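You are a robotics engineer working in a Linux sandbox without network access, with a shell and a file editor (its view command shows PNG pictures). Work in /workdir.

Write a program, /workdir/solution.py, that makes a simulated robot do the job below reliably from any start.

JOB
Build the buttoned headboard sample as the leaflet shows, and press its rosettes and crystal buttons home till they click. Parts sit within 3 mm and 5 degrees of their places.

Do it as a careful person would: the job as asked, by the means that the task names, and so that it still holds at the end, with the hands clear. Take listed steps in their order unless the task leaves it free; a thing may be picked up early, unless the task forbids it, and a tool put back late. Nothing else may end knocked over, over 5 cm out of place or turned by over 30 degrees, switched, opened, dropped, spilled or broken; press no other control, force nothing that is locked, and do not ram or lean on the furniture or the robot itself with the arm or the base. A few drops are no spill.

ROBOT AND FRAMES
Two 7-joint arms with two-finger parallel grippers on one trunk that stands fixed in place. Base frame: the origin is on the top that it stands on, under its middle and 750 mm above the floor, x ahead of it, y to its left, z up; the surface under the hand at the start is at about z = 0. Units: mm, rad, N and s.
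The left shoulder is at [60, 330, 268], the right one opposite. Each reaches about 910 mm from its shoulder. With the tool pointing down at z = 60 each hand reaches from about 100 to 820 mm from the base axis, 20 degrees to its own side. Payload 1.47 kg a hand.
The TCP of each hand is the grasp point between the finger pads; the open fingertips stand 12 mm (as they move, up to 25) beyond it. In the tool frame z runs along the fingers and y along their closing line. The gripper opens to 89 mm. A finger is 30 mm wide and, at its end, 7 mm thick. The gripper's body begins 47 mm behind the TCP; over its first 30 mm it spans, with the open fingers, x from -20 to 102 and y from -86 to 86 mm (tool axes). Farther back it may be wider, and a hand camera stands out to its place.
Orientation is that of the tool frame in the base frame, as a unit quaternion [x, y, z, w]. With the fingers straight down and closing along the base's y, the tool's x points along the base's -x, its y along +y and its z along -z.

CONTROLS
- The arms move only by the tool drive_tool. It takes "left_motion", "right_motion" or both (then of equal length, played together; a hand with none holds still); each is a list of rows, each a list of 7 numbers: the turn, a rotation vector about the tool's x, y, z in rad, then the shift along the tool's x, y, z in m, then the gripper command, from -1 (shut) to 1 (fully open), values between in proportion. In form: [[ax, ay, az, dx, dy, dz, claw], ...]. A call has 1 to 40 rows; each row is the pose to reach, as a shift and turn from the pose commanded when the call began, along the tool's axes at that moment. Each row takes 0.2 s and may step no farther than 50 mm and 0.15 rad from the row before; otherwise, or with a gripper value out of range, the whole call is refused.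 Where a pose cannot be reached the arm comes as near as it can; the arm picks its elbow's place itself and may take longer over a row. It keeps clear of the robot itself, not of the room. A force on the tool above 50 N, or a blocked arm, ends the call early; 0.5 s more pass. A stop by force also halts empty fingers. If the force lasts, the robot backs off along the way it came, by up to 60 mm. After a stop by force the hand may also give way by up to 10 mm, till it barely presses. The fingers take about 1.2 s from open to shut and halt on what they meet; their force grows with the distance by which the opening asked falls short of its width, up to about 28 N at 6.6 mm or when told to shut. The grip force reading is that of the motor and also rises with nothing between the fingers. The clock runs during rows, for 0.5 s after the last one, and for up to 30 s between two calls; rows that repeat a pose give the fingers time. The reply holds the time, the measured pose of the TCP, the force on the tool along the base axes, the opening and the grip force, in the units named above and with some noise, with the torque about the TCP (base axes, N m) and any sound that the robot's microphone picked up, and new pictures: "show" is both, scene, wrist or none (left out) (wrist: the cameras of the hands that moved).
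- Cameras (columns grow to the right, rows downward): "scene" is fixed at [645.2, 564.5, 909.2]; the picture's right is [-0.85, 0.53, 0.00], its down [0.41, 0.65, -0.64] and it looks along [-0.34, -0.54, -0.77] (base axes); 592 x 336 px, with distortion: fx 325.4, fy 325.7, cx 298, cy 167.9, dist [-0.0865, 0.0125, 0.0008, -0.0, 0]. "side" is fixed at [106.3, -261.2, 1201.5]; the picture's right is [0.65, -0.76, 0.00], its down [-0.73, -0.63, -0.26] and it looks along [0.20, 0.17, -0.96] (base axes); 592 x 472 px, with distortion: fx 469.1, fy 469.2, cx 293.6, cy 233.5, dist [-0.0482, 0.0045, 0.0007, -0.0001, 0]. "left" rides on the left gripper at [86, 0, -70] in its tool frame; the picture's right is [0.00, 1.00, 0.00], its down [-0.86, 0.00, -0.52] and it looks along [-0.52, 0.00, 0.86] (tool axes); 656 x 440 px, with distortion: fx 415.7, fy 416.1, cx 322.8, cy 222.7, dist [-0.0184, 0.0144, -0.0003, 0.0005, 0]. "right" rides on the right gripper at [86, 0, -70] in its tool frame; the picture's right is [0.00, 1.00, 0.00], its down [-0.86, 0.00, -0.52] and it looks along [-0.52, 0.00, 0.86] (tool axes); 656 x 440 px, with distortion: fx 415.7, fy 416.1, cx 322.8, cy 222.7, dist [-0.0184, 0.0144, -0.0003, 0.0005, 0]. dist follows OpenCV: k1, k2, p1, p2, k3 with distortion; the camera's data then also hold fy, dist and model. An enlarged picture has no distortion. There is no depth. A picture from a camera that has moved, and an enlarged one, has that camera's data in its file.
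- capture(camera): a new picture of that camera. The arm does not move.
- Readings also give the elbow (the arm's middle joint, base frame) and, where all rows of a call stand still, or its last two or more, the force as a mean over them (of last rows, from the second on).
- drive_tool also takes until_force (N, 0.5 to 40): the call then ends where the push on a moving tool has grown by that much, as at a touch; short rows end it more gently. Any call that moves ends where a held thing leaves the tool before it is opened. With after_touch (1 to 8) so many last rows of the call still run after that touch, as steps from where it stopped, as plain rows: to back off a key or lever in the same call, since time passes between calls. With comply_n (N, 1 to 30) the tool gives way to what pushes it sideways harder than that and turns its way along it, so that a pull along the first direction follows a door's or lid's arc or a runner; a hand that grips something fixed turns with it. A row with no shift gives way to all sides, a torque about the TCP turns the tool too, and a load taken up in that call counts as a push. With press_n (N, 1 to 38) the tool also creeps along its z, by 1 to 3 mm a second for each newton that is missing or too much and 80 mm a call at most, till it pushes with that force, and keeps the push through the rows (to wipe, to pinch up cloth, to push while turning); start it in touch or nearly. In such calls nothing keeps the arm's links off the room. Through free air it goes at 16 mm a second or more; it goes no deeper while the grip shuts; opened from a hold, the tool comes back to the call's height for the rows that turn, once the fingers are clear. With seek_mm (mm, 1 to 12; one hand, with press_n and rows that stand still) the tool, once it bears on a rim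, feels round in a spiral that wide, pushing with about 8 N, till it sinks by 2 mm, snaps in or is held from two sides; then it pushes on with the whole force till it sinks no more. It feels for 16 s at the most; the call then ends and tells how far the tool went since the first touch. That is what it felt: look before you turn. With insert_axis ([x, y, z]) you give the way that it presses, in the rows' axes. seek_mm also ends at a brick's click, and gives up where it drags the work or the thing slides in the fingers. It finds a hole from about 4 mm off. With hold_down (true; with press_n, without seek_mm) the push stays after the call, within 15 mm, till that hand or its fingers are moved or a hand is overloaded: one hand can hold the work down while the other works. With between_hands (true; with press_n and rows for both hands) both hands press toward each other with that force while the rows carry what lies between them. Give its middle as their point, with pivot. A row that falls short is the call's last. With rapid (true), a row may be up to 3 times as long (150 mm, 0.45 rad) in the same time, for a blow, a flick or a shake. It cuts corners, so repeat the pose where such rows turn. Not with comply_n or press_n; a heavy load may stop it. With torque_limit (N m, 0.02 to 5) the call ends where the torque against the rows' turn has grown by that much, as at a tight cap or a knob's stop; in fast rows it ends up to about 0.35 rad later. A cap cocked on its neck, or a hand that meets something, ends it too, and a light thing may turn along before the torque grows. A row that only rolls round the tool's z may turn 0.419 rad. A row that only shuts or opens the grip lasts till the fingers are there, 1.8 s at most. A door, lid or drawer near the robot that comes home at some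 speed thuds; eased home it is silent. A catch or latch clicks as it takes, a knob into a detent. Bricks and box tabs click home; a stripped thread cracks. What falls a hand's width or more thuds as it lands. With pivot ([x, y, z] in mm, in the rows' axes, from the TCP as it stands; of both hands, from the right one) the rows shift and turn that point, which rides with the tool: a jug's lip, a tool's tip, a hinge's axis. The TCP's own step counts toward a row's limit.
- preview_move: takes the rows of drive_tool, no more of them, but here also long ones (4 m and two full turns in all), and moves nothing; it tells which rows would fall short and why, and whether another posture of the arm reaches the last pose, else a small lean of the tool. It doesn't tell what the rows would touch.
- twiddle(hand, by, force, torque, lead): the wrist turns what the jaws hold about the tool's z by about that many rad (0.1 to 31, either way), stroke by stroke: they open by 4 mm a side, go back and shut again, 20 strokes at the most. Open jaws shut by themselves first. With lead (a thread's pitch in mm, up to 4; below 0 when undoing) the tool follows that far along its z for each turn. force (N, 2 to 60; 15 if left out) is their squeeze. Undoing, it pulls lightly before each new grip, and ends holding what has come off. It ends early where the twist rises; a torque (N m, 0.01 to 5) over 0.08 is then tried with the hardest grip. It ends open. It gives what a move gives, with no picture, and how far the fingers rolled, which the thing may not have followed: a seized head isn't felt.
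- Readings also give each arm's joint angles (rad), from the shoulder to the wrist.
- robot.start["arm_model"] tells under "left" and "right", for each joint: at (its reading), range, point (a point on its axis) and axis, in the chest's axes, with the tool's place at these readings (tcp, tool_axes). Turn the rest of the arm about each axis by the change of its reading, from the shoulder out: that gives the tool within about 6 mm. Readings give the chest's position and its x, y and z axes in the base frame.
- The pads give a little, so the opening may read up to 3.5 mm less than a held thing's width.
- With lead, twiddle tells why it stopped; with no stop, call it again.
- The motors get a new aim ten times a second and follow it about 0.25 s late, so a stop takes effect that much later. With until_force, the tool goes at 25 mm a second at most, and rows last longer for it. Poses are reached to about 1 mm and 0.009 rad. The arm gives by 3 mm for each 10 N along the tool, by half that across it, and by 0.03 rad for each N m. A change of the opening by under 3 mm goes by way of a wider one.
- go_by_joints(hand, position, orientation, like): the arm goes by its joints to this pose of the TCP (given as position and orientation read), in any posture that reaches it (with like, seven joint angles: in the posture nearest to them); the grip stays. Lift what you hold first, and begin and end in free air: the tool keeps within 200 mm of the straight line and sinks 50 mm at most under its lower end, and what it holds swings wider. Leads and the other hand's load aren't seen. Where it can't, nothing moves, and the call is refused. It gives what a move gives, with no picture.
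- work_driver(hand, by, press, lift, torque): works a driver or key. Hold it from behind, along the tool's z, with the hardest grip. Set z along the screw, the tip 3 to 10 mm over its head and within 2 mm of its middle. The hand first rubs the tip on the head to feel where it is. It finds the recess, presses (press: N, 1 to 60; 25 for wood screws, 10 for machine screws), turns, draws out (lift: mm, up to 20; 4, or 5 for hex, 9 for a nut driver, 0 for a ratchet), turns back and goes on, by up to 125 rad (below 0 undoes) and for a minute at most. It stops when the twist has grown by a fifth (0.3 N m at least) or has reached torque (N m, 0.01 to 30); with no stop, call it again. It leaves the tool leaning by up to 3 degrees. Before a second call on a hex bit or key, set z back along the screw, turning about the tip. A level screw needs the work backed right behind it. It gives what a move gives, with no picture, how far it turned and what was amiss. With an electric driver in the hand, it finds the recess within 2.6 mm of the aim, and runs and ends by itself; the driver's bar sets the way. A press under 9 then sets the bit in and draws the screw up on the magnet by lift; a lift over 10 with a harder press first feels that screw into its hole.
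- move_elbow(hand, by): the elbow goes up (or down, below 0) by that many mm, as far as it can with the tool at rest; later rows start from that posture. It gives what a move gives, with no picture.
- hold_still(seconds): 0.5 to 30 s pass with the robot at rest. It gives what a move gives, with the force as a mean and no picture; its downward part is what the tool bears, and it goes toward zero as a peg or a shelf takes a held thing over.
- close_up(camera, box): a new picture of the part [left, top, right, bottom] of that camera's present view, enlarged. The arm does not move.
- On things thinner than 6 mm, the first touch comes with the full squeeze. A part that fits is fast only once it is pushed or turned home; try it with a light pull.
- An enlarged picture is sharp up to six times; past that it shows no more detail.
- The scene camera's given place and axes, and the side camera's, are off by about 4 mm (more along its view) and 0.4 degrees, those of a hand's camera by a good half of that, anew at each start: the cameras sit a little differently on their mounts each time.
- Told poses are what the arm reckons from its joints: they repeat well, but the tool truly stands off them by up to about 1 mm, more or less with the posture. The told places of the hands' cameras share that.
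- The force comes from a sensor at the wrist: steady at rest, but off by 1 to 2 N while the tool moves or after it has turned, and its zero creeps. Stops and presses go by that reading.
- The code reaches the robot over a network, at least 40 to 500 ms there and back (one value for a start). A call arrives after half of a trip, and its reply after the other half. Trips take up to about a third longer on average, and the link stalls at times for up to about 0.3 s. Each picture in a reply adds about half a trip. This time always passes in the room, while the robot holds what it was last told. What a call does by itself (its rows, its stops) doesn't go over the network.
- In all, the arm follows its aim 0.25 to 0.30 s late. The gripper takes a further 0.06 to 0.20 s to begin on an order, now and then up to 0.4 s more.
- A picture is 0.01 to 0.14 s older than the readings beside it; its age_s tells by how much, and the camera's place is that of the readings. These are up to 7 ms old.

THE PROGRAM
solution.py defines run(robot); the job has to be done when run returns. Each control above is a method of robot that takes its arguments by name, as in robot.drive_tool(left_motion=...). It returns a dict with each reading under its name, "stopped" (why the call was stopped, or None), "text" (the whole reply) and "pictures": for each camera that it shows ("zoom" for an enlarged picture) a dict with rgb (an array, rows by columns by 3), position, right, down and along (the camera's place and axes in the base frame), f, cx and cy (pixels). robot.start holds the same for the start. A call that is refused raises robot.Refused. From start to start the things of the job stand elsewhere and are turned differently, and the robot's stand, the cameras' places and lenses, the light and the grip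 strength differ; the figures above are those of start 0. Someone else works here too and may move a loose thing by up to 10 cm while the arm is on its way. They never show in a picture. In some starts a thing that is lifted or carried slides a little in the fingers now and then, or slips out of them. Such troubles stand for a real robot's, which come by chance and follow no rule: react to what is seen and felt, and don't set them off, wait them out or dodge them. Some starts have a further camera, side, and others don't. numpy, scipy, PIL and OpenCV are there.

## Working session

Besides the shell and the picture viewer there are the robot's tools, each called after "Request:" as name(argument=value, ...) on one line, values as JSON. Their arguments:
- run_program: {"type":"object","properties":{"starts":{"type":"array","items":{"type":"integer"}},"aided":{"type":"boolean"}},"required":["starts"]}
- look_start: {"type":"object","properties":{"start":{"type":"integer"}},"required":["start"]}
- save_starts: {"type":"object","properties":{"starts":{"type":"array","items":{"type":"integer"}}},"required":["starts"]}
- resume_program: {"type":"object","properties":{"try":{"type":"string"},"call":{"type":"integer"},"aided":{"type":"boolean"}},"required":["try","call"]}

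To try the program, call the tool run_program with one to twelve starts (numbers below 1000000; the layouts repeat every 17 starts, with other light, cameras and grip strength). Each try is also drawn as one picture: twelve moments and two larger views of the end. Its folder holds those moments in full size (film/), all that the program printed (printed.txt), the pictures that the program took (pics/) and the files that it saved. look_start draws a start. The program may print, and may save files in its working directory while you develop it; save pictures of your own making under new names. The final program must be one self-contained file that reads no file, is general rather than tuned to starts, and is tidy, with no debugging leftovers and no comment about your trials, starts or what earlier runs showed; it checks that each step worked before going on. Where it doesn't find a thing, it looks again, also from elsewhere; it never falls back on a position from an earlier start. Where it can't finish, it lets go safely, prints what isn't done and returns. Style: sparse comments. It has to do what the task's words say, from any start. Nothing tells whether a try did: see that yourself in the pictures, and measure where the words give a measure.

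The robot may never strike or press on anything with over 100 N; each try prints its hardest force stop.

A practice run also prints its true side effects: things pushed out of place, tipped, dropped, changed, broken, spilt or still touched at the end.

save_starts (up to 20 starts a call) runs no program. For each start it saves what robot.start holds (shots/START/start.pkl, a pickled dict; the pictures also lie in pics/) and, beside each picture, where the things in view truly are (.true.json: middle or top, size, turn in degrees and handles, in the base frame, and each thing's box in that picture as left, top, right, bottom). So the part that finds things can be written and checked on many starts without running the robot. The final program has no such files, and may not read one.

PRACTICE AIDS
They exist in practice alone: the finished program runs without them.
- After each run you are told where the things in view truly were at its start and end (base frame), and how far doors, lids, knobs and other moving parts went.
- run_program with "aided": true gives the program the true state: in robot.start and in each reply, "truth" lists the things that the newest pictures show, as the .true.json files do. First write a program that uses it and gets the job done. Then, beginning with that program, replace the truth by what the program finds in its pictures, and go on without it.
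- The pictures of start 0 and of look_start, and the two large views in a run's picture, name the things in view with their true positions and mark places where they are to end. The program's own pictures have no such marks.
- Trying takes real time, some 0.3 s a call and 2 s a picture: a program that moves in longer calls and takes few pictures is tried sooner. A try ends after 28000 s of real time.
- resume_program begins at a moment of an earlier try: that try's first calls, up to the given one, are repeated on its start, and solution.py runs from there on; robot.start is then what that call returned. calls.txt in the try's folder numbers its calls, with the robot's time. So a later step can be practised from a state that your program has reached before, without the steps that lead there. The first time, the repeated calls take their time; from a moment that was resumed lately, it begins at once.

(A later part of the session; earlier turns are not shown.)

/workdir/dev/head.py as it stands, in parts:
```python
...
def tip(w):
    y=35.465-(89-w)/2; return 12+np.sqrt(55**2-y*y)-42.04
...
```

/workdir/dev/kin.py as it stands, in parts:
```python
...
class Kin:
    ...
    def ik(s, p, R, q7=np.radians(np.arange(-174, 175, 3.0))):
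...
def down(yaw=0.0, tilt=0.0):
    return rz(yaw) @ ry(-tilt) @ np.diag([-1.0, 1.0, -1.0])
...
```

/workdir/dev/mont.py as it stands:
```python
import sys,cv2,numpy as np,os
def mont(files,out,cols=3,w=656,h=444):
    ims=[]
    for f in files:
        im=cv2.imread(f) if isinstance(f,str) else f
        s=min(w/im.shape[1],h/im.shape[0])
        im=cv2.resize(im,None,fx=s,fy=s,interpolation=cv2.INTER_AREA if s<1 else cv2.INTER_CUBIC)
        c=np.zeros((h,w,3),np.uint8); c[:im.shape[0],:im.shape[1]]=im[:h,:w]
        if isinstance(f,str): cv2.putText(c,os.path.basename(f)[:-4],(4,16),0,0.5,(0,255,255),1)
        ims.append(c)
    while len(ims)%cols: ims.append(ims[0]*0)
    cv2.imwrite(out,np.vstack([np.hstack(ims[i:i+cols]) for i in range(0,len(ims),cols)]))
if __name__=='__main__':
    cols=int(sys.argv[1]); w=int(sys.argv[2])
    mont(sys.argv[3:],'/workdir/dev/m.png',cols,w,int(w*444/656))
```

```bash
cd /workdir; ls runs | tail -3; cat runs/008*/printed.txt | cut -c1-200 | head -72
```

```text
006_start3
007_start0
008_start0
grip 114.7 [378.9  44.9 164.9] F [0.  0.1 0. ] open 88.3 0.1  
joints [552 380  70] [-0.47  1.12  0.04  1.09 -2.46 -1.39 -2.3 ] -> [-0.45  1.13  0.01  1.08 -2.44 -1.41 -2.31] 118.6 None
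joints [420 330 170] [ 0.06 -0.3  -0.06  2.52 -0.02  0.92 -1.62] -> [ 0.08 -0.3  -0.08  2.52 -0.03  0.92 -1.61] 122.4 None
grip 125.1 [347.1 173.1 150.1] F [ 0.1  0.3 -0.1] open 71.6 0.0  
 126.1 [347.5 172.9  81.9] F [ 0.3  0.4 -0.1] open 71.6 0.1  
 127.3 [346.5 172.6  31.6] F [-0.1 -0.1  0. ] open 71.6 0.1  
   settle [-0.1   0.4  -0.09] [1.47 1.35 0.98]
   settle [ 0.7  -0.1  -0.19] [1.47 1.35 0.98]
grip 130.9 [347.6 172.8  31.5] F [-0.2  0.6  0.3] open 55.9 27.3  
 132.3 [346.  172.9 150.3] F [ 0.   0.5 -0.3] open 55.9 26.9  
 136.4 [478.8   2.8  72.6] F [-0.1  0.4 -1. ] open 55.9 27.5  
   settle [-0.18 -0.45  0.61] [-1.99 -2.01 -2.8 ]
   settle [-0.28 -0.35 -1.19] [-1.99 -2.01 -2.8 ]
   settle [0.62 0.35 1.21] [-1.99 -2.01 -2.8 ]
down 141.2 [478.    2.4  57.6] F [-0.3 -0.1  0.4] open 55.9 26.8 stopped in row 8 (left hand): the force on the tool changed  
grip 142.4 [478.1   2.4  57.6] F [-0.1  0.  -0.2] open 65.9 0.1  
 143.8 [477.4   2.3 197.1] F [-0.1  0.  -0.1] open 65.9 0.1  
grip 148.2 [552.2 171.1 150.4] F [-0.1 -0.1  0.3] open 72.1 0.0  
 149.3 [552.3 171.4  81.7] F [ 0.  -0.3  0.1] open 72.1 0.0  
 150.6 [551.6 170.4  31.8] F [-0.2 -0.2  0.4] open 72.1 0.0  
   settle [ 0.1  -0.5   0.11] [-1.44  1.39 -3.79]
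   settle [0.9  0.3  0.01] [-1.44  1.39 -3.79]
grip 154.1 [552.1 171.7  31.7] F [ 0.1 -0.3  0.6] open 55.9 27.5  
 155.6 [551.5 171.2 148.7] F [-0.2  0.  -0.2] open 55.9 27.3  
 160.1 [ 479.9 -167.7   73. ] F [-0.2  0.  -0.5] open 55.9 27.6  
   settle [-0.12  0.25  0.31] [-4.02  3.98 -2.8 ]
   settle [-0.12  0.25  0.21] [-4.02  3.98 -2.8 ]
   settle [-0.12  0.25  0.31] [-4.02  3.98 -2.8 ]
down 164.8 [ 480.3 -168.4   57.6] F [-0.5  1.   1.1] open 55.9 27.1 stopped in row 8 (left hand): the force on the tool changed  
grip 166.1 [ 480.3 -168.5   57.6] F [0.2 0.  0.2] open 65.9 0.0  
 167.5 [ 479.2 -168.4  196.8] F [ 0.   0.  -0.4] open 65.9 0.0  
grip 171.7 [444.8 176.1 150.2] F [ 0.  -0.5  0.1] open 72.1 0.0  
 172.7 [442.9 176.1  81.1] F [ 0.4 -0.3  0.4] open 72.1 0.2  
 174.0 [444.8 175.6  31.6] F [ 0.3 -0.2 -0.1] open 72.1 0.0  
   settle [ 0.1  -0.2   0.51] [0.   0.   0.48]
   settle [-0.7   0.5  -0.29] [0.   0.   0.48]
grip 177.6 [444.1 175.9  31.3] F [ 0.2 -0.1  0.2] open 55.9 27.0  
 179.0 [442.9 176.8 150.7] F [ 0.1 -0.4 -0.2] open 55.9 27.4  
 183.2 [479.2 -54.4  72.6] F [ 0.   0.  -0.4] open 55.9 27.2  
   settle [ 0.11  0.25 -0.09] [ 0.   0.  -4.8]
   settle [-0.19 -0.45 -0.19] [ 0.   0.  -4.8]
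   settle [0.21 0.45 0.61] [ 0.   0.  -4.8]
down 187.9 [479.2 -55.3  60.1] F [-0.1 -0.5  0. ] open 55.9 26.6 stopped in row 7 (left hand): the force on the tool changed  
grip 189.1 [478.7 -54.5  60.8] F [-0.3 -1.2  0.2] open 65.9 0.1  
 190.5 [478.2 -54.  200.1] F [-0.1  0.1 -0.3] open 65.9 0.1  
grip 194.3 [257.9 197.9 150.5] F [ 0.  -0.2  0.1] open 72.1 0.0  
 195.3 [258.2 197.8  81.1] F [-0.4 -0.1  0. ] open 72.1 0.0  
 196.6 [258.2 198.   31.8] F [-0.1  0.   0. ] open 72.1 0.2  
   settle [0.   0.1  0.41] [ 0.05  2.83 -1.86]
   settle [ 0.2  -0.1  -0.49] [ 0.05  2.83 -1.86]
grip 200.2 [258.3 197.8  31.2] F [ 0.1 -0.2  0.3] open 55.9 27.0  
 201.6 [257.2 198.5 149.3] F [-0.2 -0.1 -0.3] open 55.9 27.4  
 205.7 [ 480.3 -110.4   74. ] F [-0.2  0.3 -0.3] open 55.9 26.6  
   settle [-0.71 -0.4  -0.49] [ 0.   0.  -2.8]
   settle [-0.01  0.4   0.21] [ 0.   0.  -2.8]
   settle [-0.11  0.3   0.21] [ 0.   0.  -2.8]
down 210.2 [ 480.1 -111.7   61. ] F [-0.5  0.5  0.6] open 55.9 26.7 stopped in row 7 (left hand): the force on the tool changed  
grip 211.4 [ 480.2 -111.7   62. ] F [0.  0.4 1.6] open 65.9 0.0  
 212.8 [ 479.1 -111.4  200.4] F [-0.1 -0.1 -0.7] open 65.9 0.1  
grip 217.2 [265.6  74.4 150.1] F [-0.1 -0.7  0.4] open 44.8 0.1  
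 218.2 [265.   74.9  94.7] F [ 0.  -0.1  0.2] open 44.8 0.0  
 219.3 [265.8  74.2  59.3] F [ 0.1 -0.5  0.5] open 44.8 0.0  
   settle [-0.5   0.2  -0.04] [-4.47 -0.16  0.61]
   settle [ 0.3  -0.4   0.16] [-4.47 -0.16  0.61]
grip 222.3 [265.6  74.1  59.8] F [ 0.1 -0.4  0.5] open 29.7 27.7  
 223.6 [265.   74.8 150.9] F [-0.1 -0.5  0.4] open 29.7 27.6  
joints [ 380 -130  190] [ 0.03  0.29 -0.16  2.37 -1.93 -1.16 -2.62] -> [ 0.    0.29 -0.13  2.37 -1.93 -1.16 -2.62] 229.6 None
 238.8 [441.  -54.5 110.4] F [ 0.2 -0.2  0.3] open 29.7 27.5  
   settle [-0.3   0.91  0.16] [-0.99  3.87  3.05]
   settle [ 0.   -0.69 -0.84] [-0.99  3.87  3.05]
   settle [-0.1  -0.29  0.16] [-0.99  3.87  3.05]
btn 245.1 [441.2 -55.   67.6] F [ 1.  -0.5  1.2] open 29.7 27.6 stopped in row 17 (left hand): the force on the tool changed 
```

```bash
cd /workdir/runs/008_start0/pics; ls *.png | tr '\n' ' '; z=($(ls *zoom.png)); f=($(ls *left.png | grep -v 000_)); n=${#f[@]}; python3 /workdir/dev/mont.py 3 656 ${z[0]} ${z[1]} ${z[2]} ${f[$((n-10))]} ${f[$((n-9))]} ${f[$((n-8))]} ${f[$((n-7))]} ${f[$((n-4))]} ${f[$((n-1))]}
```

```text
088_left.png 092_left.png 093_zoom.png 098_left.png 102_left.png 110_left.png 111_left.png 114_left.png 117_left.png 122_left.png 130_left.png 131_left.png 133_left.png 137_left.png 141_left.png 149_left.png 150_left.png 153_left.png 156_left.png 161_left.png 168_left.png 169_left.png 172_left.png 175_left.png 179_left.png 184_right.png 185_zoom.png 187_right.png 188_zoom.png 192_left.png 196_left.png 198_left.png 206_left.png 
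```

View /workdir/dev/m.png

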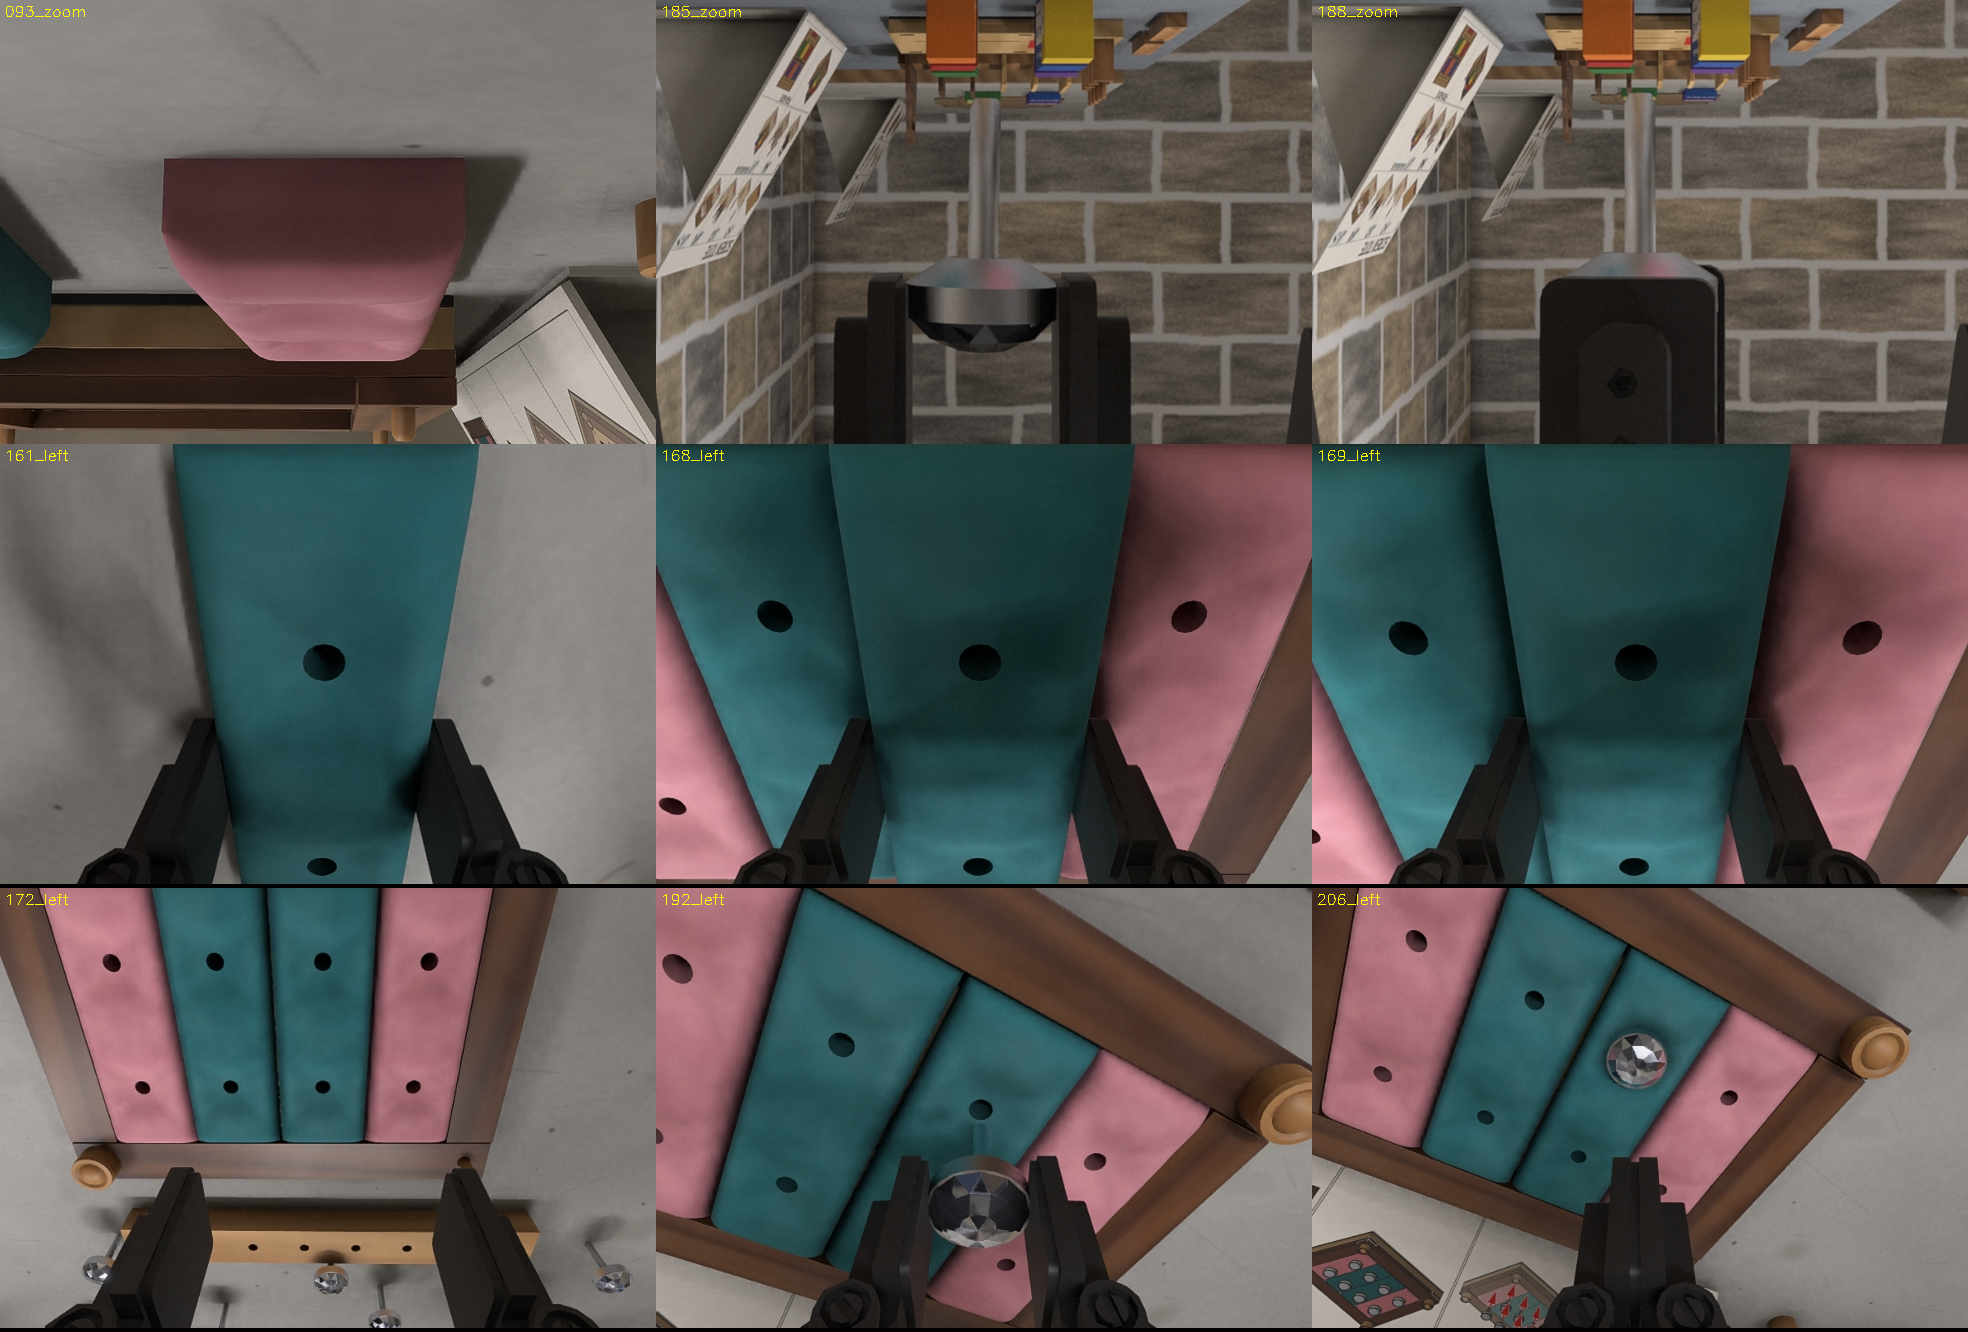

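```bash
cd /workdir
cat > dev/cover.py <<'E'
import sys; sys.path.insert(0,'/workdir/dev')
from kin import *
from cam import *
M=np.array([[0,1,0],[-.856,0,-.517],[-.517,0,.856]]).T
X,Y=np.meshgrid(np.arange(-40,800,10.),np.arange(-700,880,10.)); P=np.stack([X,Y,X*0+25],-1).reshape(-1,3)
dl=np.hypot(P[:,0]-60,P[:,1]-330); dr=np.hypot(P[:,0]-60,P[:,1]+330)
want=(np.minimum(dl,dr)<770)&(np.minimum(dl,dr)>80)&~((P[:,0]<90)&(np.abs(P[:,1])<60))
def cover(side,az,r,psi,tilt,z=300):
    k=1 if side=='left' else -1; K=Kin(side); a=np.radians(az)*k
    p=np.array([60+r*np.cos(a),330*k+r*np.sin(a),z]); R=down(a+k*np.radians(psi),tilt)
    if p[0]>520: return None
    Q=K.ik(p,R)
    if not len(Q) or (np.abs(Q[:,[2,4]]).sum(1)+np.abs(Q[:,0]+a)*0+(np.abs(Q)>2.9).sum(1)*9).min()>1.5: return None
    c=p+R@[85.7,0,-70.3]; d=(P-c)@(R@M); uv=d[:,:2]/np.maximum(d[:,2:],1)*416+[323,223]
    ok=(uv[:,0]>20)&(uv[:,0]<636)&(uv[:,1]>20)&(uv[:,1]<420)&~((np.abs(uv[:,0]-323)<85)&(uv[:,1]>250))&(np.linalg.norm(d,axis=1)<640)
    for o,rad in (([60,330],70),([60,-330],70),([0,0],50)):
        e=P[:,:2]-c[:2]; t=np.clip(((o-c[:2])*e).sum(1)/(e*e).sum(1),0,1); ok&=np.linalg.norm(c[:2]+t[:,None]*e-o,axis=1)>rad
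    return ok
if __name__=='__main__':
    C={}
    for side in ('left','right'):
        for az in range(-75,106 if side=='left' else 76,15):
            for r in (300,380,460):
                for psi in (20,60,90,135,180,225,270,300,340):
                    for t in (0,-.25):
                        c=cover(side,az,r,psi,t)
                        if c is not None: C[side,az,r,psi,t]=c
    keys=list(C); A=np.array([C[k] for k in keys])&want
    val=np.array([0,1,1.25,1.3]+[1.3]*30)
    for N in (12,14):
        sel=[]
        for it in range(N*6):
            if len(sel)==N: sel.pop(0)
            cnt=A[sel].sum(0); sel.append(int((A@(val[cnt+1]-val[cnt])).argmax()))
        cnt=A[sel].sum(0); print(N,(cnt[want]>=1).mean(),(cnt[want]>=2).mean(),sorted(keys[i] for i in sel))
    cv2.imwrite('/workdir/dev/a.png',cv2.resize((np.where(want,np.minimum(cnt,3)*60+70,0)).reshape(X.shape).T[::-1,::-1].astype(np.uint8),None,fx=5,fy=5,interpolation=0))
E
python3 dev/cover.py
```

```text
12 0.9901708024492427 0.7193038994521431 [('left', -60, 300, 270, 0), ('left', -45, 380, 225, 0), ('left', -30, 300, 340, 0), ('left', 0, 460, 90, 0), ('left', 30, 300, 60, 0), ('left', 30, 380, 270, 0), ('left', 105, 380, 225, 0), ('right', -30, 300, 60, 0), ('right', -30, 460, 20, 0), ('right', 0, 300, 90, 0), ('right', 0, 460, 90, 0), ('right', 75, 380, 225, 0)]
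14 0.9942797292942314 0.8690783113116339 [('left', -75, 300, 270, -0.25), ('left', -30, 300, 340, 0), ('left', 0, 460, 90, 0), ('left', 15, 300, 300, 0), ('left', 30, 300, 60, 0), ('left', 75, 460, 225, 0), ('left', 105, 380, 225, 0), ('right', -75, 300, 270, 0), ('right', -45, 300, 90, 0), ('right', -30, 460, 20, 0), ('right', -15, 380, 20, 0), ('right', 0, 460, 90, 0), ('right', 75, 380, 225, 0), ('right', 75, 460, 225, 0)]
```

```bash
cd /workdir; cat > dev/cover2.py <<'E'
from cover import *
import itertools
res=[]
for azs in ((-60,-20,20,60,100),(-65,-15,35,85),(-55,-5,45,95),(-50,-10,30,70),(-60,-20,20,70)):
  for a,b in itertools.combinations([(r,psi) for r in (320,380,440) for psi in (25,60,90,135,180,225,270,300,335)],2):
    cnt=np.zeros(len(P),int); n=0
    for side in ('left','right'):
        for az in azs:
            if side=='right' and az>50: continue
            for r,psi in (a,b):
                key=(side,az,r,psi)
                if key not in globals().setdefault('CC',{}): CC[key]=cover(side,az,r,psi,0)
                if CC[key] is not None: cnt+=CC[key]; n+=1
    res.append(((cnt[want]>=1).mean(),(cnt[want]>=2).mean(),n,azs,a,b))
res.sort(key=lambda r:-(r[0]*3+r[1]-0.02*r[2]))
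for r in res[:12]: print(r)
E
cd dev; python3 cover2.py
```

```text
(np.float64(0.9622945536577505), np.float64(0.7208346761198839), 16, (-60, -20, 20, 60, 100), (320, 90), (380, 335))
(np.float64(0.9638253303254914), np.float64(0.7045601031260071), 16, (-60, -20, 20, 60, 100), (320, 90), (320, 335))
(np.float64(0.9545601031260071), np.float64(0.690783113116339), 14, (-60, -20, 20, 70), (320, 90), (380, 335))
(np.float64(0.9566548501450209), np.float64(0.6703190460844344), 14, (-50, -10, 30, 70), (320, 90), (440, 300))
(np.float64(0.941105381888495), np.float64(0.7126973896229455), 14, (-50, -10, 30, 70), (320, 90), (320, 335))
(np.float64(0.9529487592652272), np.float64(0.6717692555591364), 14, (-60, -20, 20, 70), (320, 90), (320, 335))
(np.float64(0.941911053818885), np.float64(0.7415404447309055), 16, (-60, -20, 20, 60, 100), (320, 90), (440, 335))
(np.float64(0.9449726071543667), np.float64(0.6902997099581051), 14, (-50, -10, 30, 70), (320, 90), (380, 300))
(np.float64(0.9377215597808573), np.float64(0.6995649371575894), 14, (-60, -20, 20, 70), (320, 90), (440, 335))
(np.float64(0.956171446986787), np.float64(0.6428456332581373), 14, (-65, -15, 35, 85), (320, 90), (440, 300))
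(np.float64(0.9648727038349983), np.float64(0.6111021592007735), 14, (-55, -5, 45, 95), (320, 90), (440, 300))
(np.float64(0.9247502417015792), np.float64(0.7269577827908476), 14, (-50, -10, 30, 70), (320, 90), (320, 300))
```

```bash
mkdir -p /workdir/dev/src; cd /workdir/dev/src
cat > a_geometry.py <<'E'
"""Builds the buttoned headboard sample: stiles, rails, rosettes, pads and crystal buttons, in the leaflet's order."""
from dataclasses import dataclass
from functools import cached_property, lru_cache
from itertools import product

import cv2
import numpy as np
from scipy.ndimage import gaussian_filter1d, maximum_filter1d
from scipy.optimize import least_squares
from scipy.spatial.transform import Rotation

PI = np.pi


# ---------------------------------------------------------------- poses

def rz(a):
    c, s, o = np.cos(a), np.sin(a), np.zeros(np.shape(a))
    return np.stack([c, -s, o, s, c, o, o, o, o + 1], -1).reshape(np.shape(a) + (3, 3))


def ry(a):
    c, s, o = np.cos(a), np.sin(a), np.zeros(np.shape(a))
    return np.stack([c, o, s, o, o + 1, o, -s, o, c], -1).reshape(np.shape(a) + (3, 3))


def wrap(a):
    return (a + PI) % (2 * PI) - PI


def pose(p=(0, 0, 0), R=np.eye(3)):
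    T = np.eye(4)
    T[:3, :3], T[:3, 3] = R, p
    return T


def flat(x, y, z=0.0, yaw=0.0):
    return pose((x, y, z), rz(yaw))


def twist(d):
    return pose(d[:3], Rotation.from_rotvec(d[3:]).as_matrix())


def square_up(axes):
    u, _, vt = np.linalg.svd(np.array(axes, float).T)
    return u @ vt


def inv(T):
    return pose(-T[:3, :3].T @ T[:3, 3], T[:3, :3].T)


def apply(T, P):
    return np.asarray(P, float) @ T[:3, :3].T + T[:3, 3]


def raised(T, by):
    return pose((0, 0, by)) @ T


def yaw_of(T):
    return np.arctan2(T[1, 0], T[0, 0])


def turn_between(A, B):
    return Rotation.from_matrix(A[:3, :3].T @ B[:3, :3]).as_rotvec()


def apart(A, B):
    return np.linalg.norm(A[:2, 3] - B[:2, 3])


def downward(yaw, tilt=0.0):
    """Tool axes with the fingers down; a positive tilt lowers the camera."""
    return rz(yaw) @ ry(-tilt) @ np.diag([-1.0, 1.0, -1.0])


def box(xs, ys, zs):
    return np.array(list(product(xs, ys, zs)), float)


def slab(length, width, *zs):
    return box((-length / 2, length / 2), (-width / 2, width / 2), zs)


def ring(r, z, x=0.0, y=0.0, n=24):
    a = np.arange(n) * 2 * PI / n
    return np.stack([x + r * np.cos(a), y + r * np.sin(a), np.full(n, float(z))], 1)


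def turned(*profile, x=0.0, y=0.0):
    return np.vstack([ring(r, z, x, y) for r, z in profile])


E
cat > b_parts.py <<'E'
# ---------------------------------------------------------------- the parts

@dataclass
class Shape:
    """A thing in its own axes (origin under its middle, x along it): convex solids, and rims (x, y, z, radius)."""
    solids: tuple = ()
    rims: tuple = ()

    @cached_property
    def points(self):
        return np.vstack(self.solids)

    @cached_property
    def size(self):
        return np.ptp(self.points, axis=0)


BOARD_TOP, FRAME_TOP, DOWEL_TOP, PAD_TOP, PAD_DIMPLE = 18.0, 36.0, 47.0, 43.0, 18.3
DOWELS = list(product((-99.0, 99.0), (-129.0, 129.0)))
SOCKETS = list(product((38.0, -38.0), (-84.75, -28.25, 28.25, 84.75)))
PAD = Shape((np.vstack([slab(164, 56, 0, 14), slab(163, 52, 18.5), slab(157, 44, 22.5), slab(146, 32, 25)]),),
            ((-38, 0, PAD_DIMPLE, 4.65), (38, 0, PAD_DIMPLE, 4.65)))
SHAPES = {
    'board': Shape((slab(230, 290, 3, BOARD_TOP),), tuple((x, y, BOARD_TOP, 3.5) for x, y in SOCKETS)),
    'holder': Shape((slab(350, 36, 2, 26),), tuple((44 * i - 154, 0, 26, 4.2) for i in range(8))),
    'stile': Shape((slab(230, 32, 0, 9), slab(166, 32, 9, 18)), ((-99, 0, 9, 5), (99, 0, 9, 5))),
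    'rail': Shape((slab(290, 32, 9, 18), slab(226, 32, 0, 9)), ((-129, 0, 18, 5), (129, 0, 18, 5))),
    'pink pad': PAD,
    'teal pad': PAD,
    'rosette': Shape((turned((14, 0), (14, 14), (13.2, 18)),), ((0, 0, 18, 13.2), (0, 0, 18, 10.7))),
    'button': Shape((turned((7.5, 31), (15, 37), (15, 43.5), (10, 47.5), (4, 49)), turned((3, 0), (3, 31))),
                    ((0, 0, 43.5, 15), (0, 0, 43.5, 13.8))),
}
ROUND = ('rosette', 'button')


@dataclass(eq=False)
class Part:
    kind: str
    T: np.ndarray
    score: float = 0.0

    @property
    def shape(self):
        return SHAPES[self.kind]

    @property
    def middle(self):
        return apply(self.T, (0, 0, 40 if self.kind == 'button' else self.shape.size[2] / 2))


E
cat > c_hand_shape.py <<'E'
# ---------------------------------------------------------------- the hand's shape

MOUNT = pose((85.7, 0, -70.26), square_up([(0, 1, 0), (-0.856, 0, -0.517), (-0.517, 0, 0.856)]))
FULL_OPENING = 89.0


def fingertip(opening):
    """How far the fingertips stand beyond the TCP; they swing on links 55 mm long."""
    return np.sqrt(55.0 ** 2 - (opening / 2 - 9.0) ** 2) - 30.0


def finger_blocks(opening):
    tip = fingertip(opening)
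    return [((-half, half), (side * opening / 2, side * (opening / 2 + thick)), (tip - top, tip - low))
            for side in (-1, 1) for half, thick, low, top in ((16, 7.5, 0, 45), (9, 14.5, 9, 45), (17, 40, 46, 70))]


def lattice(block, step):
    return box(*[np.linspace(a, b, int(np.ceil(abs(b - a) / step)) + 1) for a, b in block])


@lru_cache(None)
def hand_points(opening):
    tip = fingertip(opening)
    blocks = finger_blocks(opening)
    tips = [lattice((x, y, (z[1] - 24, z[1])), 8) for x, y, z in blocks if z[1] > tip - 20]
    body = [((-20, 20), (-64, 64), (-77, -47)), ((-38, 38), (-64, 64), (-150, -77)), ((62, 103), (-23, 23), (-100, -59))]
    wrist = turned((45, -130), (58, -170), (58, -230), (58, -290))[::2]
    return np.vstack(tips + [lattice(b, 22) for b in blocks + body] + [wrist])


E
cat > d_view.py <<'E'
# ---------------------------------------------------------------- pictures

class View:
    """A picture with its camera's place; `opening` is that of the fingers that show in it."""

    def __init__(self, picture, offset=np.eye(4), opening=None):
        self.rgb, self.opening = picture['rgb'], opening
        self.told = pose(picture['position'], square_up([picture[k] for k in ('right', 'down', 'along')]))
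        self.T = self.told @ offset
        self.tool = self.told @ inv(MOUNT)
        self.f = np.array([picture['f'], picture.get('fy', picture['f'])])
        self.centre = np.array([picture['cx'], picture['cy']])
        self.lens = picture.get('dist', np.zeros(5))

    def plane(self, X):
        d = (np.asarray(X, float) - self.T[:3, 3]) @ self.T[:3, :3]
        return d[..., :2] / np.maximum(d[..., 2:], 5.0)

    def pix(self, X):
        n = self.plane(X)
        x, y = n[..., 0], n[..., 1]
        k1, k2, p1, p2, k3 = self.lens
        r = np.minimum(x * x + y * y, 1.5)
        gain = 1 + r * (k1 + r * (k2 + r * k3))
        x1, y1 = np.clip(x, -1.2, 1.2), np.clip(y, -1.2, 1.2)
        bent = np.stack([x * gain + 2 * p1 * x1 * y1 + p2 * (r + 2 * x1 * x1),
                         y * gain + p1 * (r + 2 * y1 * y1) + 2 * p2 * x1 * y1], -1)
        return bent * self.f + self.centre

    def hull(self, X):
        return cv2.convexHull(np.clip(self.pix(X), -20000, 20000).astype(np.float32))[:, 0]

    def blank(self, X):
        cv2.fillConvexPoly(self.clear, np.round(self.hull(X)).astype(np.int32), 0)

    @cached_property
    def clear(self):
        """Where the picture shows the room and not the fingers."""
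        mask = np.ones(self.rgb.shape[:2], np.float32)
        for block in finger_blocks(self.opening) if self.opening is not None else ():
            cv2.fillConvexPoly(mask, np.round(self.hull(apply(self.tool, box(*block)))).astype(np.int32), 0)
        return cv2.erode(mask, np.ones((7, 7)), borderValue=0)

    @cached_property
    def tones(self):
        """Per pixel: log brightness, log red over green, log green over blue."""
        r, g, b = np.log(cv2.GaussianBlur(self.rgb.astype(np.float32), (0, 0), 0.7) + 8).transpose(2, 0, 1)
        return np.dstack([(r + g + b) / 3, r - g, g - b])

    @cached_property
    def slopes(self):
        weighted = self.tones * np.float32([1, 2, 2])
        return [cv2.Sobel(weighted, cv2.CV_32F, dx, 1 - dx) / 8 for dx in (1, 0)]


def sample(image, uv):
    uv = np.asarray(uv, np.float32)
    return cv2.remap(image, uv if uv.ndim == 3 else uv[:, None], None, cv2.INTER_LINEAR)


E
cat > g_arm.py <<'E'
# ---------------------------------------------------------------- arms

UPPER_ARM, FOREARM, WRIST = np.array([52.5, 0, 293.0]), np.array([-77.5, 0, 342.5]), np.array([-76.0, 0, 246.8])
FLANGE = np.diag([-1.0, -1.0, 1.0])


class Arm:
    """Kinematics of one arm, and the choice among the postures that reach a pose."""

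    def __init__(self, model, chest):
        self.shoulder = np.array(model['point'][0]) + np.round(chest)
        self.low, self.high = np.array(model['range']).T
        up = np.sign(model['axis'][0][2])
        self.sign = np.array([up, 1, up, 1, up, 1, up])

    def joints_at(self, q):
        """Elbow, wrist and the tool's axes and place for joint angles q."""
        q = (q * self.sign).T
        upper = rz(q[0]) @ ry(q[1]) @ rz(q[2])
        fore = upper @ ry(q[3])
        hand = fore @ rz(q[4]) @ ry(q[5])
        elbow = self.shoulder + upper @ UPPER_ARM
        wrist = elbow + fore @ FOREARM
        return elbow, wrist, hand @ rz(q[6]) @ FLANGE, wrist + hand @ WRIST

    def postures(self, T):
        q7 = np.radians(np.arange(-171, 172, 3.0))
        hand = T[:3, :3] @ FLANGE @ rz(-q7)
        wrist = T[:3, 3] - self.shoulder - hand @ WRIST
        a, b = np.linalg.norm(UPPER_ARM), np.linalg.norm(FOREARM)
        bend = ((wrist ** 2).sum(1) - a * a - b * b) / (2 * a * b)
        q4 = np.arccos(np.clip(bend, -1, 1)) + np.arctan2(*UPPER_ARM[::2]) - np.arctan2(*FOREARM[::2])
        in_fore = ry(-q4) @ UPPER_ARM + FOREARM
        in_hand = np.einsum('nji,nj->ni', hand, wrist)
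        ok = np.tile((np.abs(bend) < 0.985) & (np.abs(in_hand[:, 1]) < np.abs(in_fore[:, 0])), 2)
        if not ok.any():
            return np.zeros((0, 7))
        q5 = np.arcsin(np.clip(-in_hand[:, 1] / in_fore[:, 0], -1, 1))
        q5 = np.r_[q5, wrap(PI - q5)][ok]
        q4, q7, hand, in_fore, in_hand = (np.concatenate([v, v])[ok] for v in (q4, q7, hand, in_fore, in_hand))
        q6 = wrap(np.arctan2(np.cos(q5) * in_fore[:, 0], in_fore[:, 2]) - np.arctan2(in_hand[:, 0], in_hand[:, 2]))
        upper = hand @ ry(-q6) @ rz(-q5) @ ry(-q4)
        k = np.where(upper[:, 2, 0] < 0, 1.0, -1.0)
        q1, q3 = np.arctan2(k * upper[:, 1, 2], k * upper[:, 0, 2]), np.arctan2(k * upper[:, 2, 1], -k * upper[:, 2, 0])
        q = np.stack([q1, k * np.arccos(np.clip(upper[:, 2, 2], -1, 1)), q3, q4, q5, q6, q7], 1) * self.sign
        return q[((q > self.low + 0.05) & (q < self.high - 0.05)).all(1)]

    def strain(self, q):
        elbow, wrist, _, _ = self.joints_at(q)
        e, w = (elbow - self.shoulder).T, (wrist - self.shoulder).T
        sideways = (e[0] * w[1] - e[1] * w[0]) / np.maximum(np.hypot(w[0], w[1]), 1)
        near_end = np.maximum(0, 0.35 - np.minimum(q - self.low, self.high - q))
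        return ((sideways / 130) ** 2 + 15 * (near_end ** 2).sum(1) + 0.15 * q[:, 2] ** 2 + 0.8 * (np.abs(q[:, 4]) > 1.5)
                + 20 * np.maximum(0, 0.95 - q[:, 3]) ** 2 + 20 * np.maximum(0, 0.3 - np.abs(q[:, 5])) ** 2
                + np.maximum(0, 100 - e[2]) / 20 + 3 * np.maximum(0, -0.8 - q[:, 1]))

    def best_posture(self, T, above=0.0):
        """The easiest posture `above` mm over T from which the tool goes straight down to T, with its strain."""
        if np.linalg.norm(T[:3, 3] - self.shoulder) > 900:
            return None, np.inf
        top = self.postures(raised(T, above))
        bottom = self.postures(T) if above and len(top) else top
        if not len(top) or not len(bottom):
            return None, np.inf
        steps = np.linalg.norm(top[:, None] - bottom[None], axis=2)
        strain = self.strain(top)
        if above:
            strain = (strain + self.strain(bottom)[steps.argmin(1)]) / 2 + 8 * np.maximum(0, steps.min(1) - 0.8)
        return top[strain.argmin()], strain.min()


E
cat > ../build.sh <<'E'
#!/bin/bash
# build.sh [extra files...] : solution.py = src/*.py + extras
cd /workdir; cat dev/src/*.py > dev/sol.py; cat dev/sol.py "$@" > solution.py
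E
chmod +x ../build.sh
cat > ../collect.py <<'E'
import pickle
def run(robot):
    s=robot.start; arms={h:Arm(s['arm_model'][h],s['chest position']) for h in ('left','right')}
    tr={}
    for t in s['truth']: tr.setdefault(t['name'],[]).append(t)
    pickle.dump(tr,open('truth.pkl','wb'))
    def go(h,T,q):
        try: robot.go_by_joints(hand=h,position=T[:3,3].tolist(),orientation=Rotation.from_matrix(T[:3,:3]).as_quat().tolist(),like=q.tolist()); return True
        except robot.Refused as e: print('refused',h,T[:3,3].round(),q.round(2),e); return False
    def polar(h,az,r,psi,z):
        k=1 if h=='left' else -1; a=np.radians(az)*k
        return pose([60+r*np.cos(a),330*k+r*np.sin(a),z],downward(a+k*np.radians(psi)))
    def park(h):
        T=polar(h,60,400,120,330); go(h,T,arms[h].best_posture(T)[0])
    robot.drive_tool(left_motion=[[0,0,0,0,0,0,-0.95]],right_motion=[[0,0,0,0,0,0,-0.95]])
    G=box(np.arange(-30,800,20.),np.arange(-700,880,20.),[25])
    d=np.min([np.linalg.norm(G[:,:2]-a.shoulder[:2],axis=1) for a in arms.values()],0)
    G=G[(d<770)&(d>80)&~((G[:,0]<90)&(np.abs(G[:,1])<60))]
    C=[]
    for h,az,r,psi in product(arms,range(-75,106,15),(300,380,460),range(30,360,30)):
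        T=polar(h,az,r,psi,300)
        if T[0,3]>520 or (h=='right' and az>60): continue
        q,c=arms[h].best_posture(T)
        if c>1: continue
        cam=T@MOUNT; d=apply(inv(cam),G); n=d[:,:2]/np.maximum(d[:,2:],1)
        ok=(np.abs(n[:,0])<.72)&(np.abs(n[:,1])<.47)&~((np.abs(n[:,0])<.2)&(n[:,1]>.06))&(np.linalg.norm(d,axis=1)<620)
        e=G[:,:2]-cam[:2,3]
        for o,rad in (([60,330],70),([60,-330],70),([0,0],50)):
            t=np.clip(((o-cam[:2,3])*e).sum(1)/(e*e).sum(1),0,1); ok&=np.linalg.norm(cam[:2,3]+t[:,None]*e-o,axis=1)>rad
        C.append((h,T,q,ok))
    A=np.array([c[3] for c in C]); val=np.array([0,1,1.25,1.3]+[1.3]*30); sel=[]
    for it in range(13*4):
        if len(sel)==13: sel.pop(0)
        cnt=A[sel].sum(0); sel.append(int((A@(val[cnt+1]-val[cnt])).argmax()))
    B=np.array(tr['plywood backboard'][0]['centre'])
    for h,other in (('left','right'),('right','left')):
        park(other)
        for i in sorted(sel):
            if C[i][0]==h and go(h,C[i][1],C[i][2]): robot.capture(camera=h)
        opts=[]
        for yaw in np.arange(12)*PI/6:
            for back in (30,80,130):
                T=pose([B[0]-back*np.cos(yaw),B[1]-back*np.sin(yaw),190],downward(yaw))
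                q,c=arms[h].best_posture(T)
                if c<1 and T[0,3]<B[0]+40: opts.append((yaw,T,q)); break
        ch=[opts[0]]
        for k in range(2): ch.append(max(opts,key=lambda o:min(abs(wrap(o[0]-c[0])) for c in ch)))
        for yaw,T,q in ch:
            if go(h,T,q): robot.capture(camera=h)
E
cd /workdir; dev/build.sh dev/collect.py; python3 -c "import solution"
```

```text
(no output)
```

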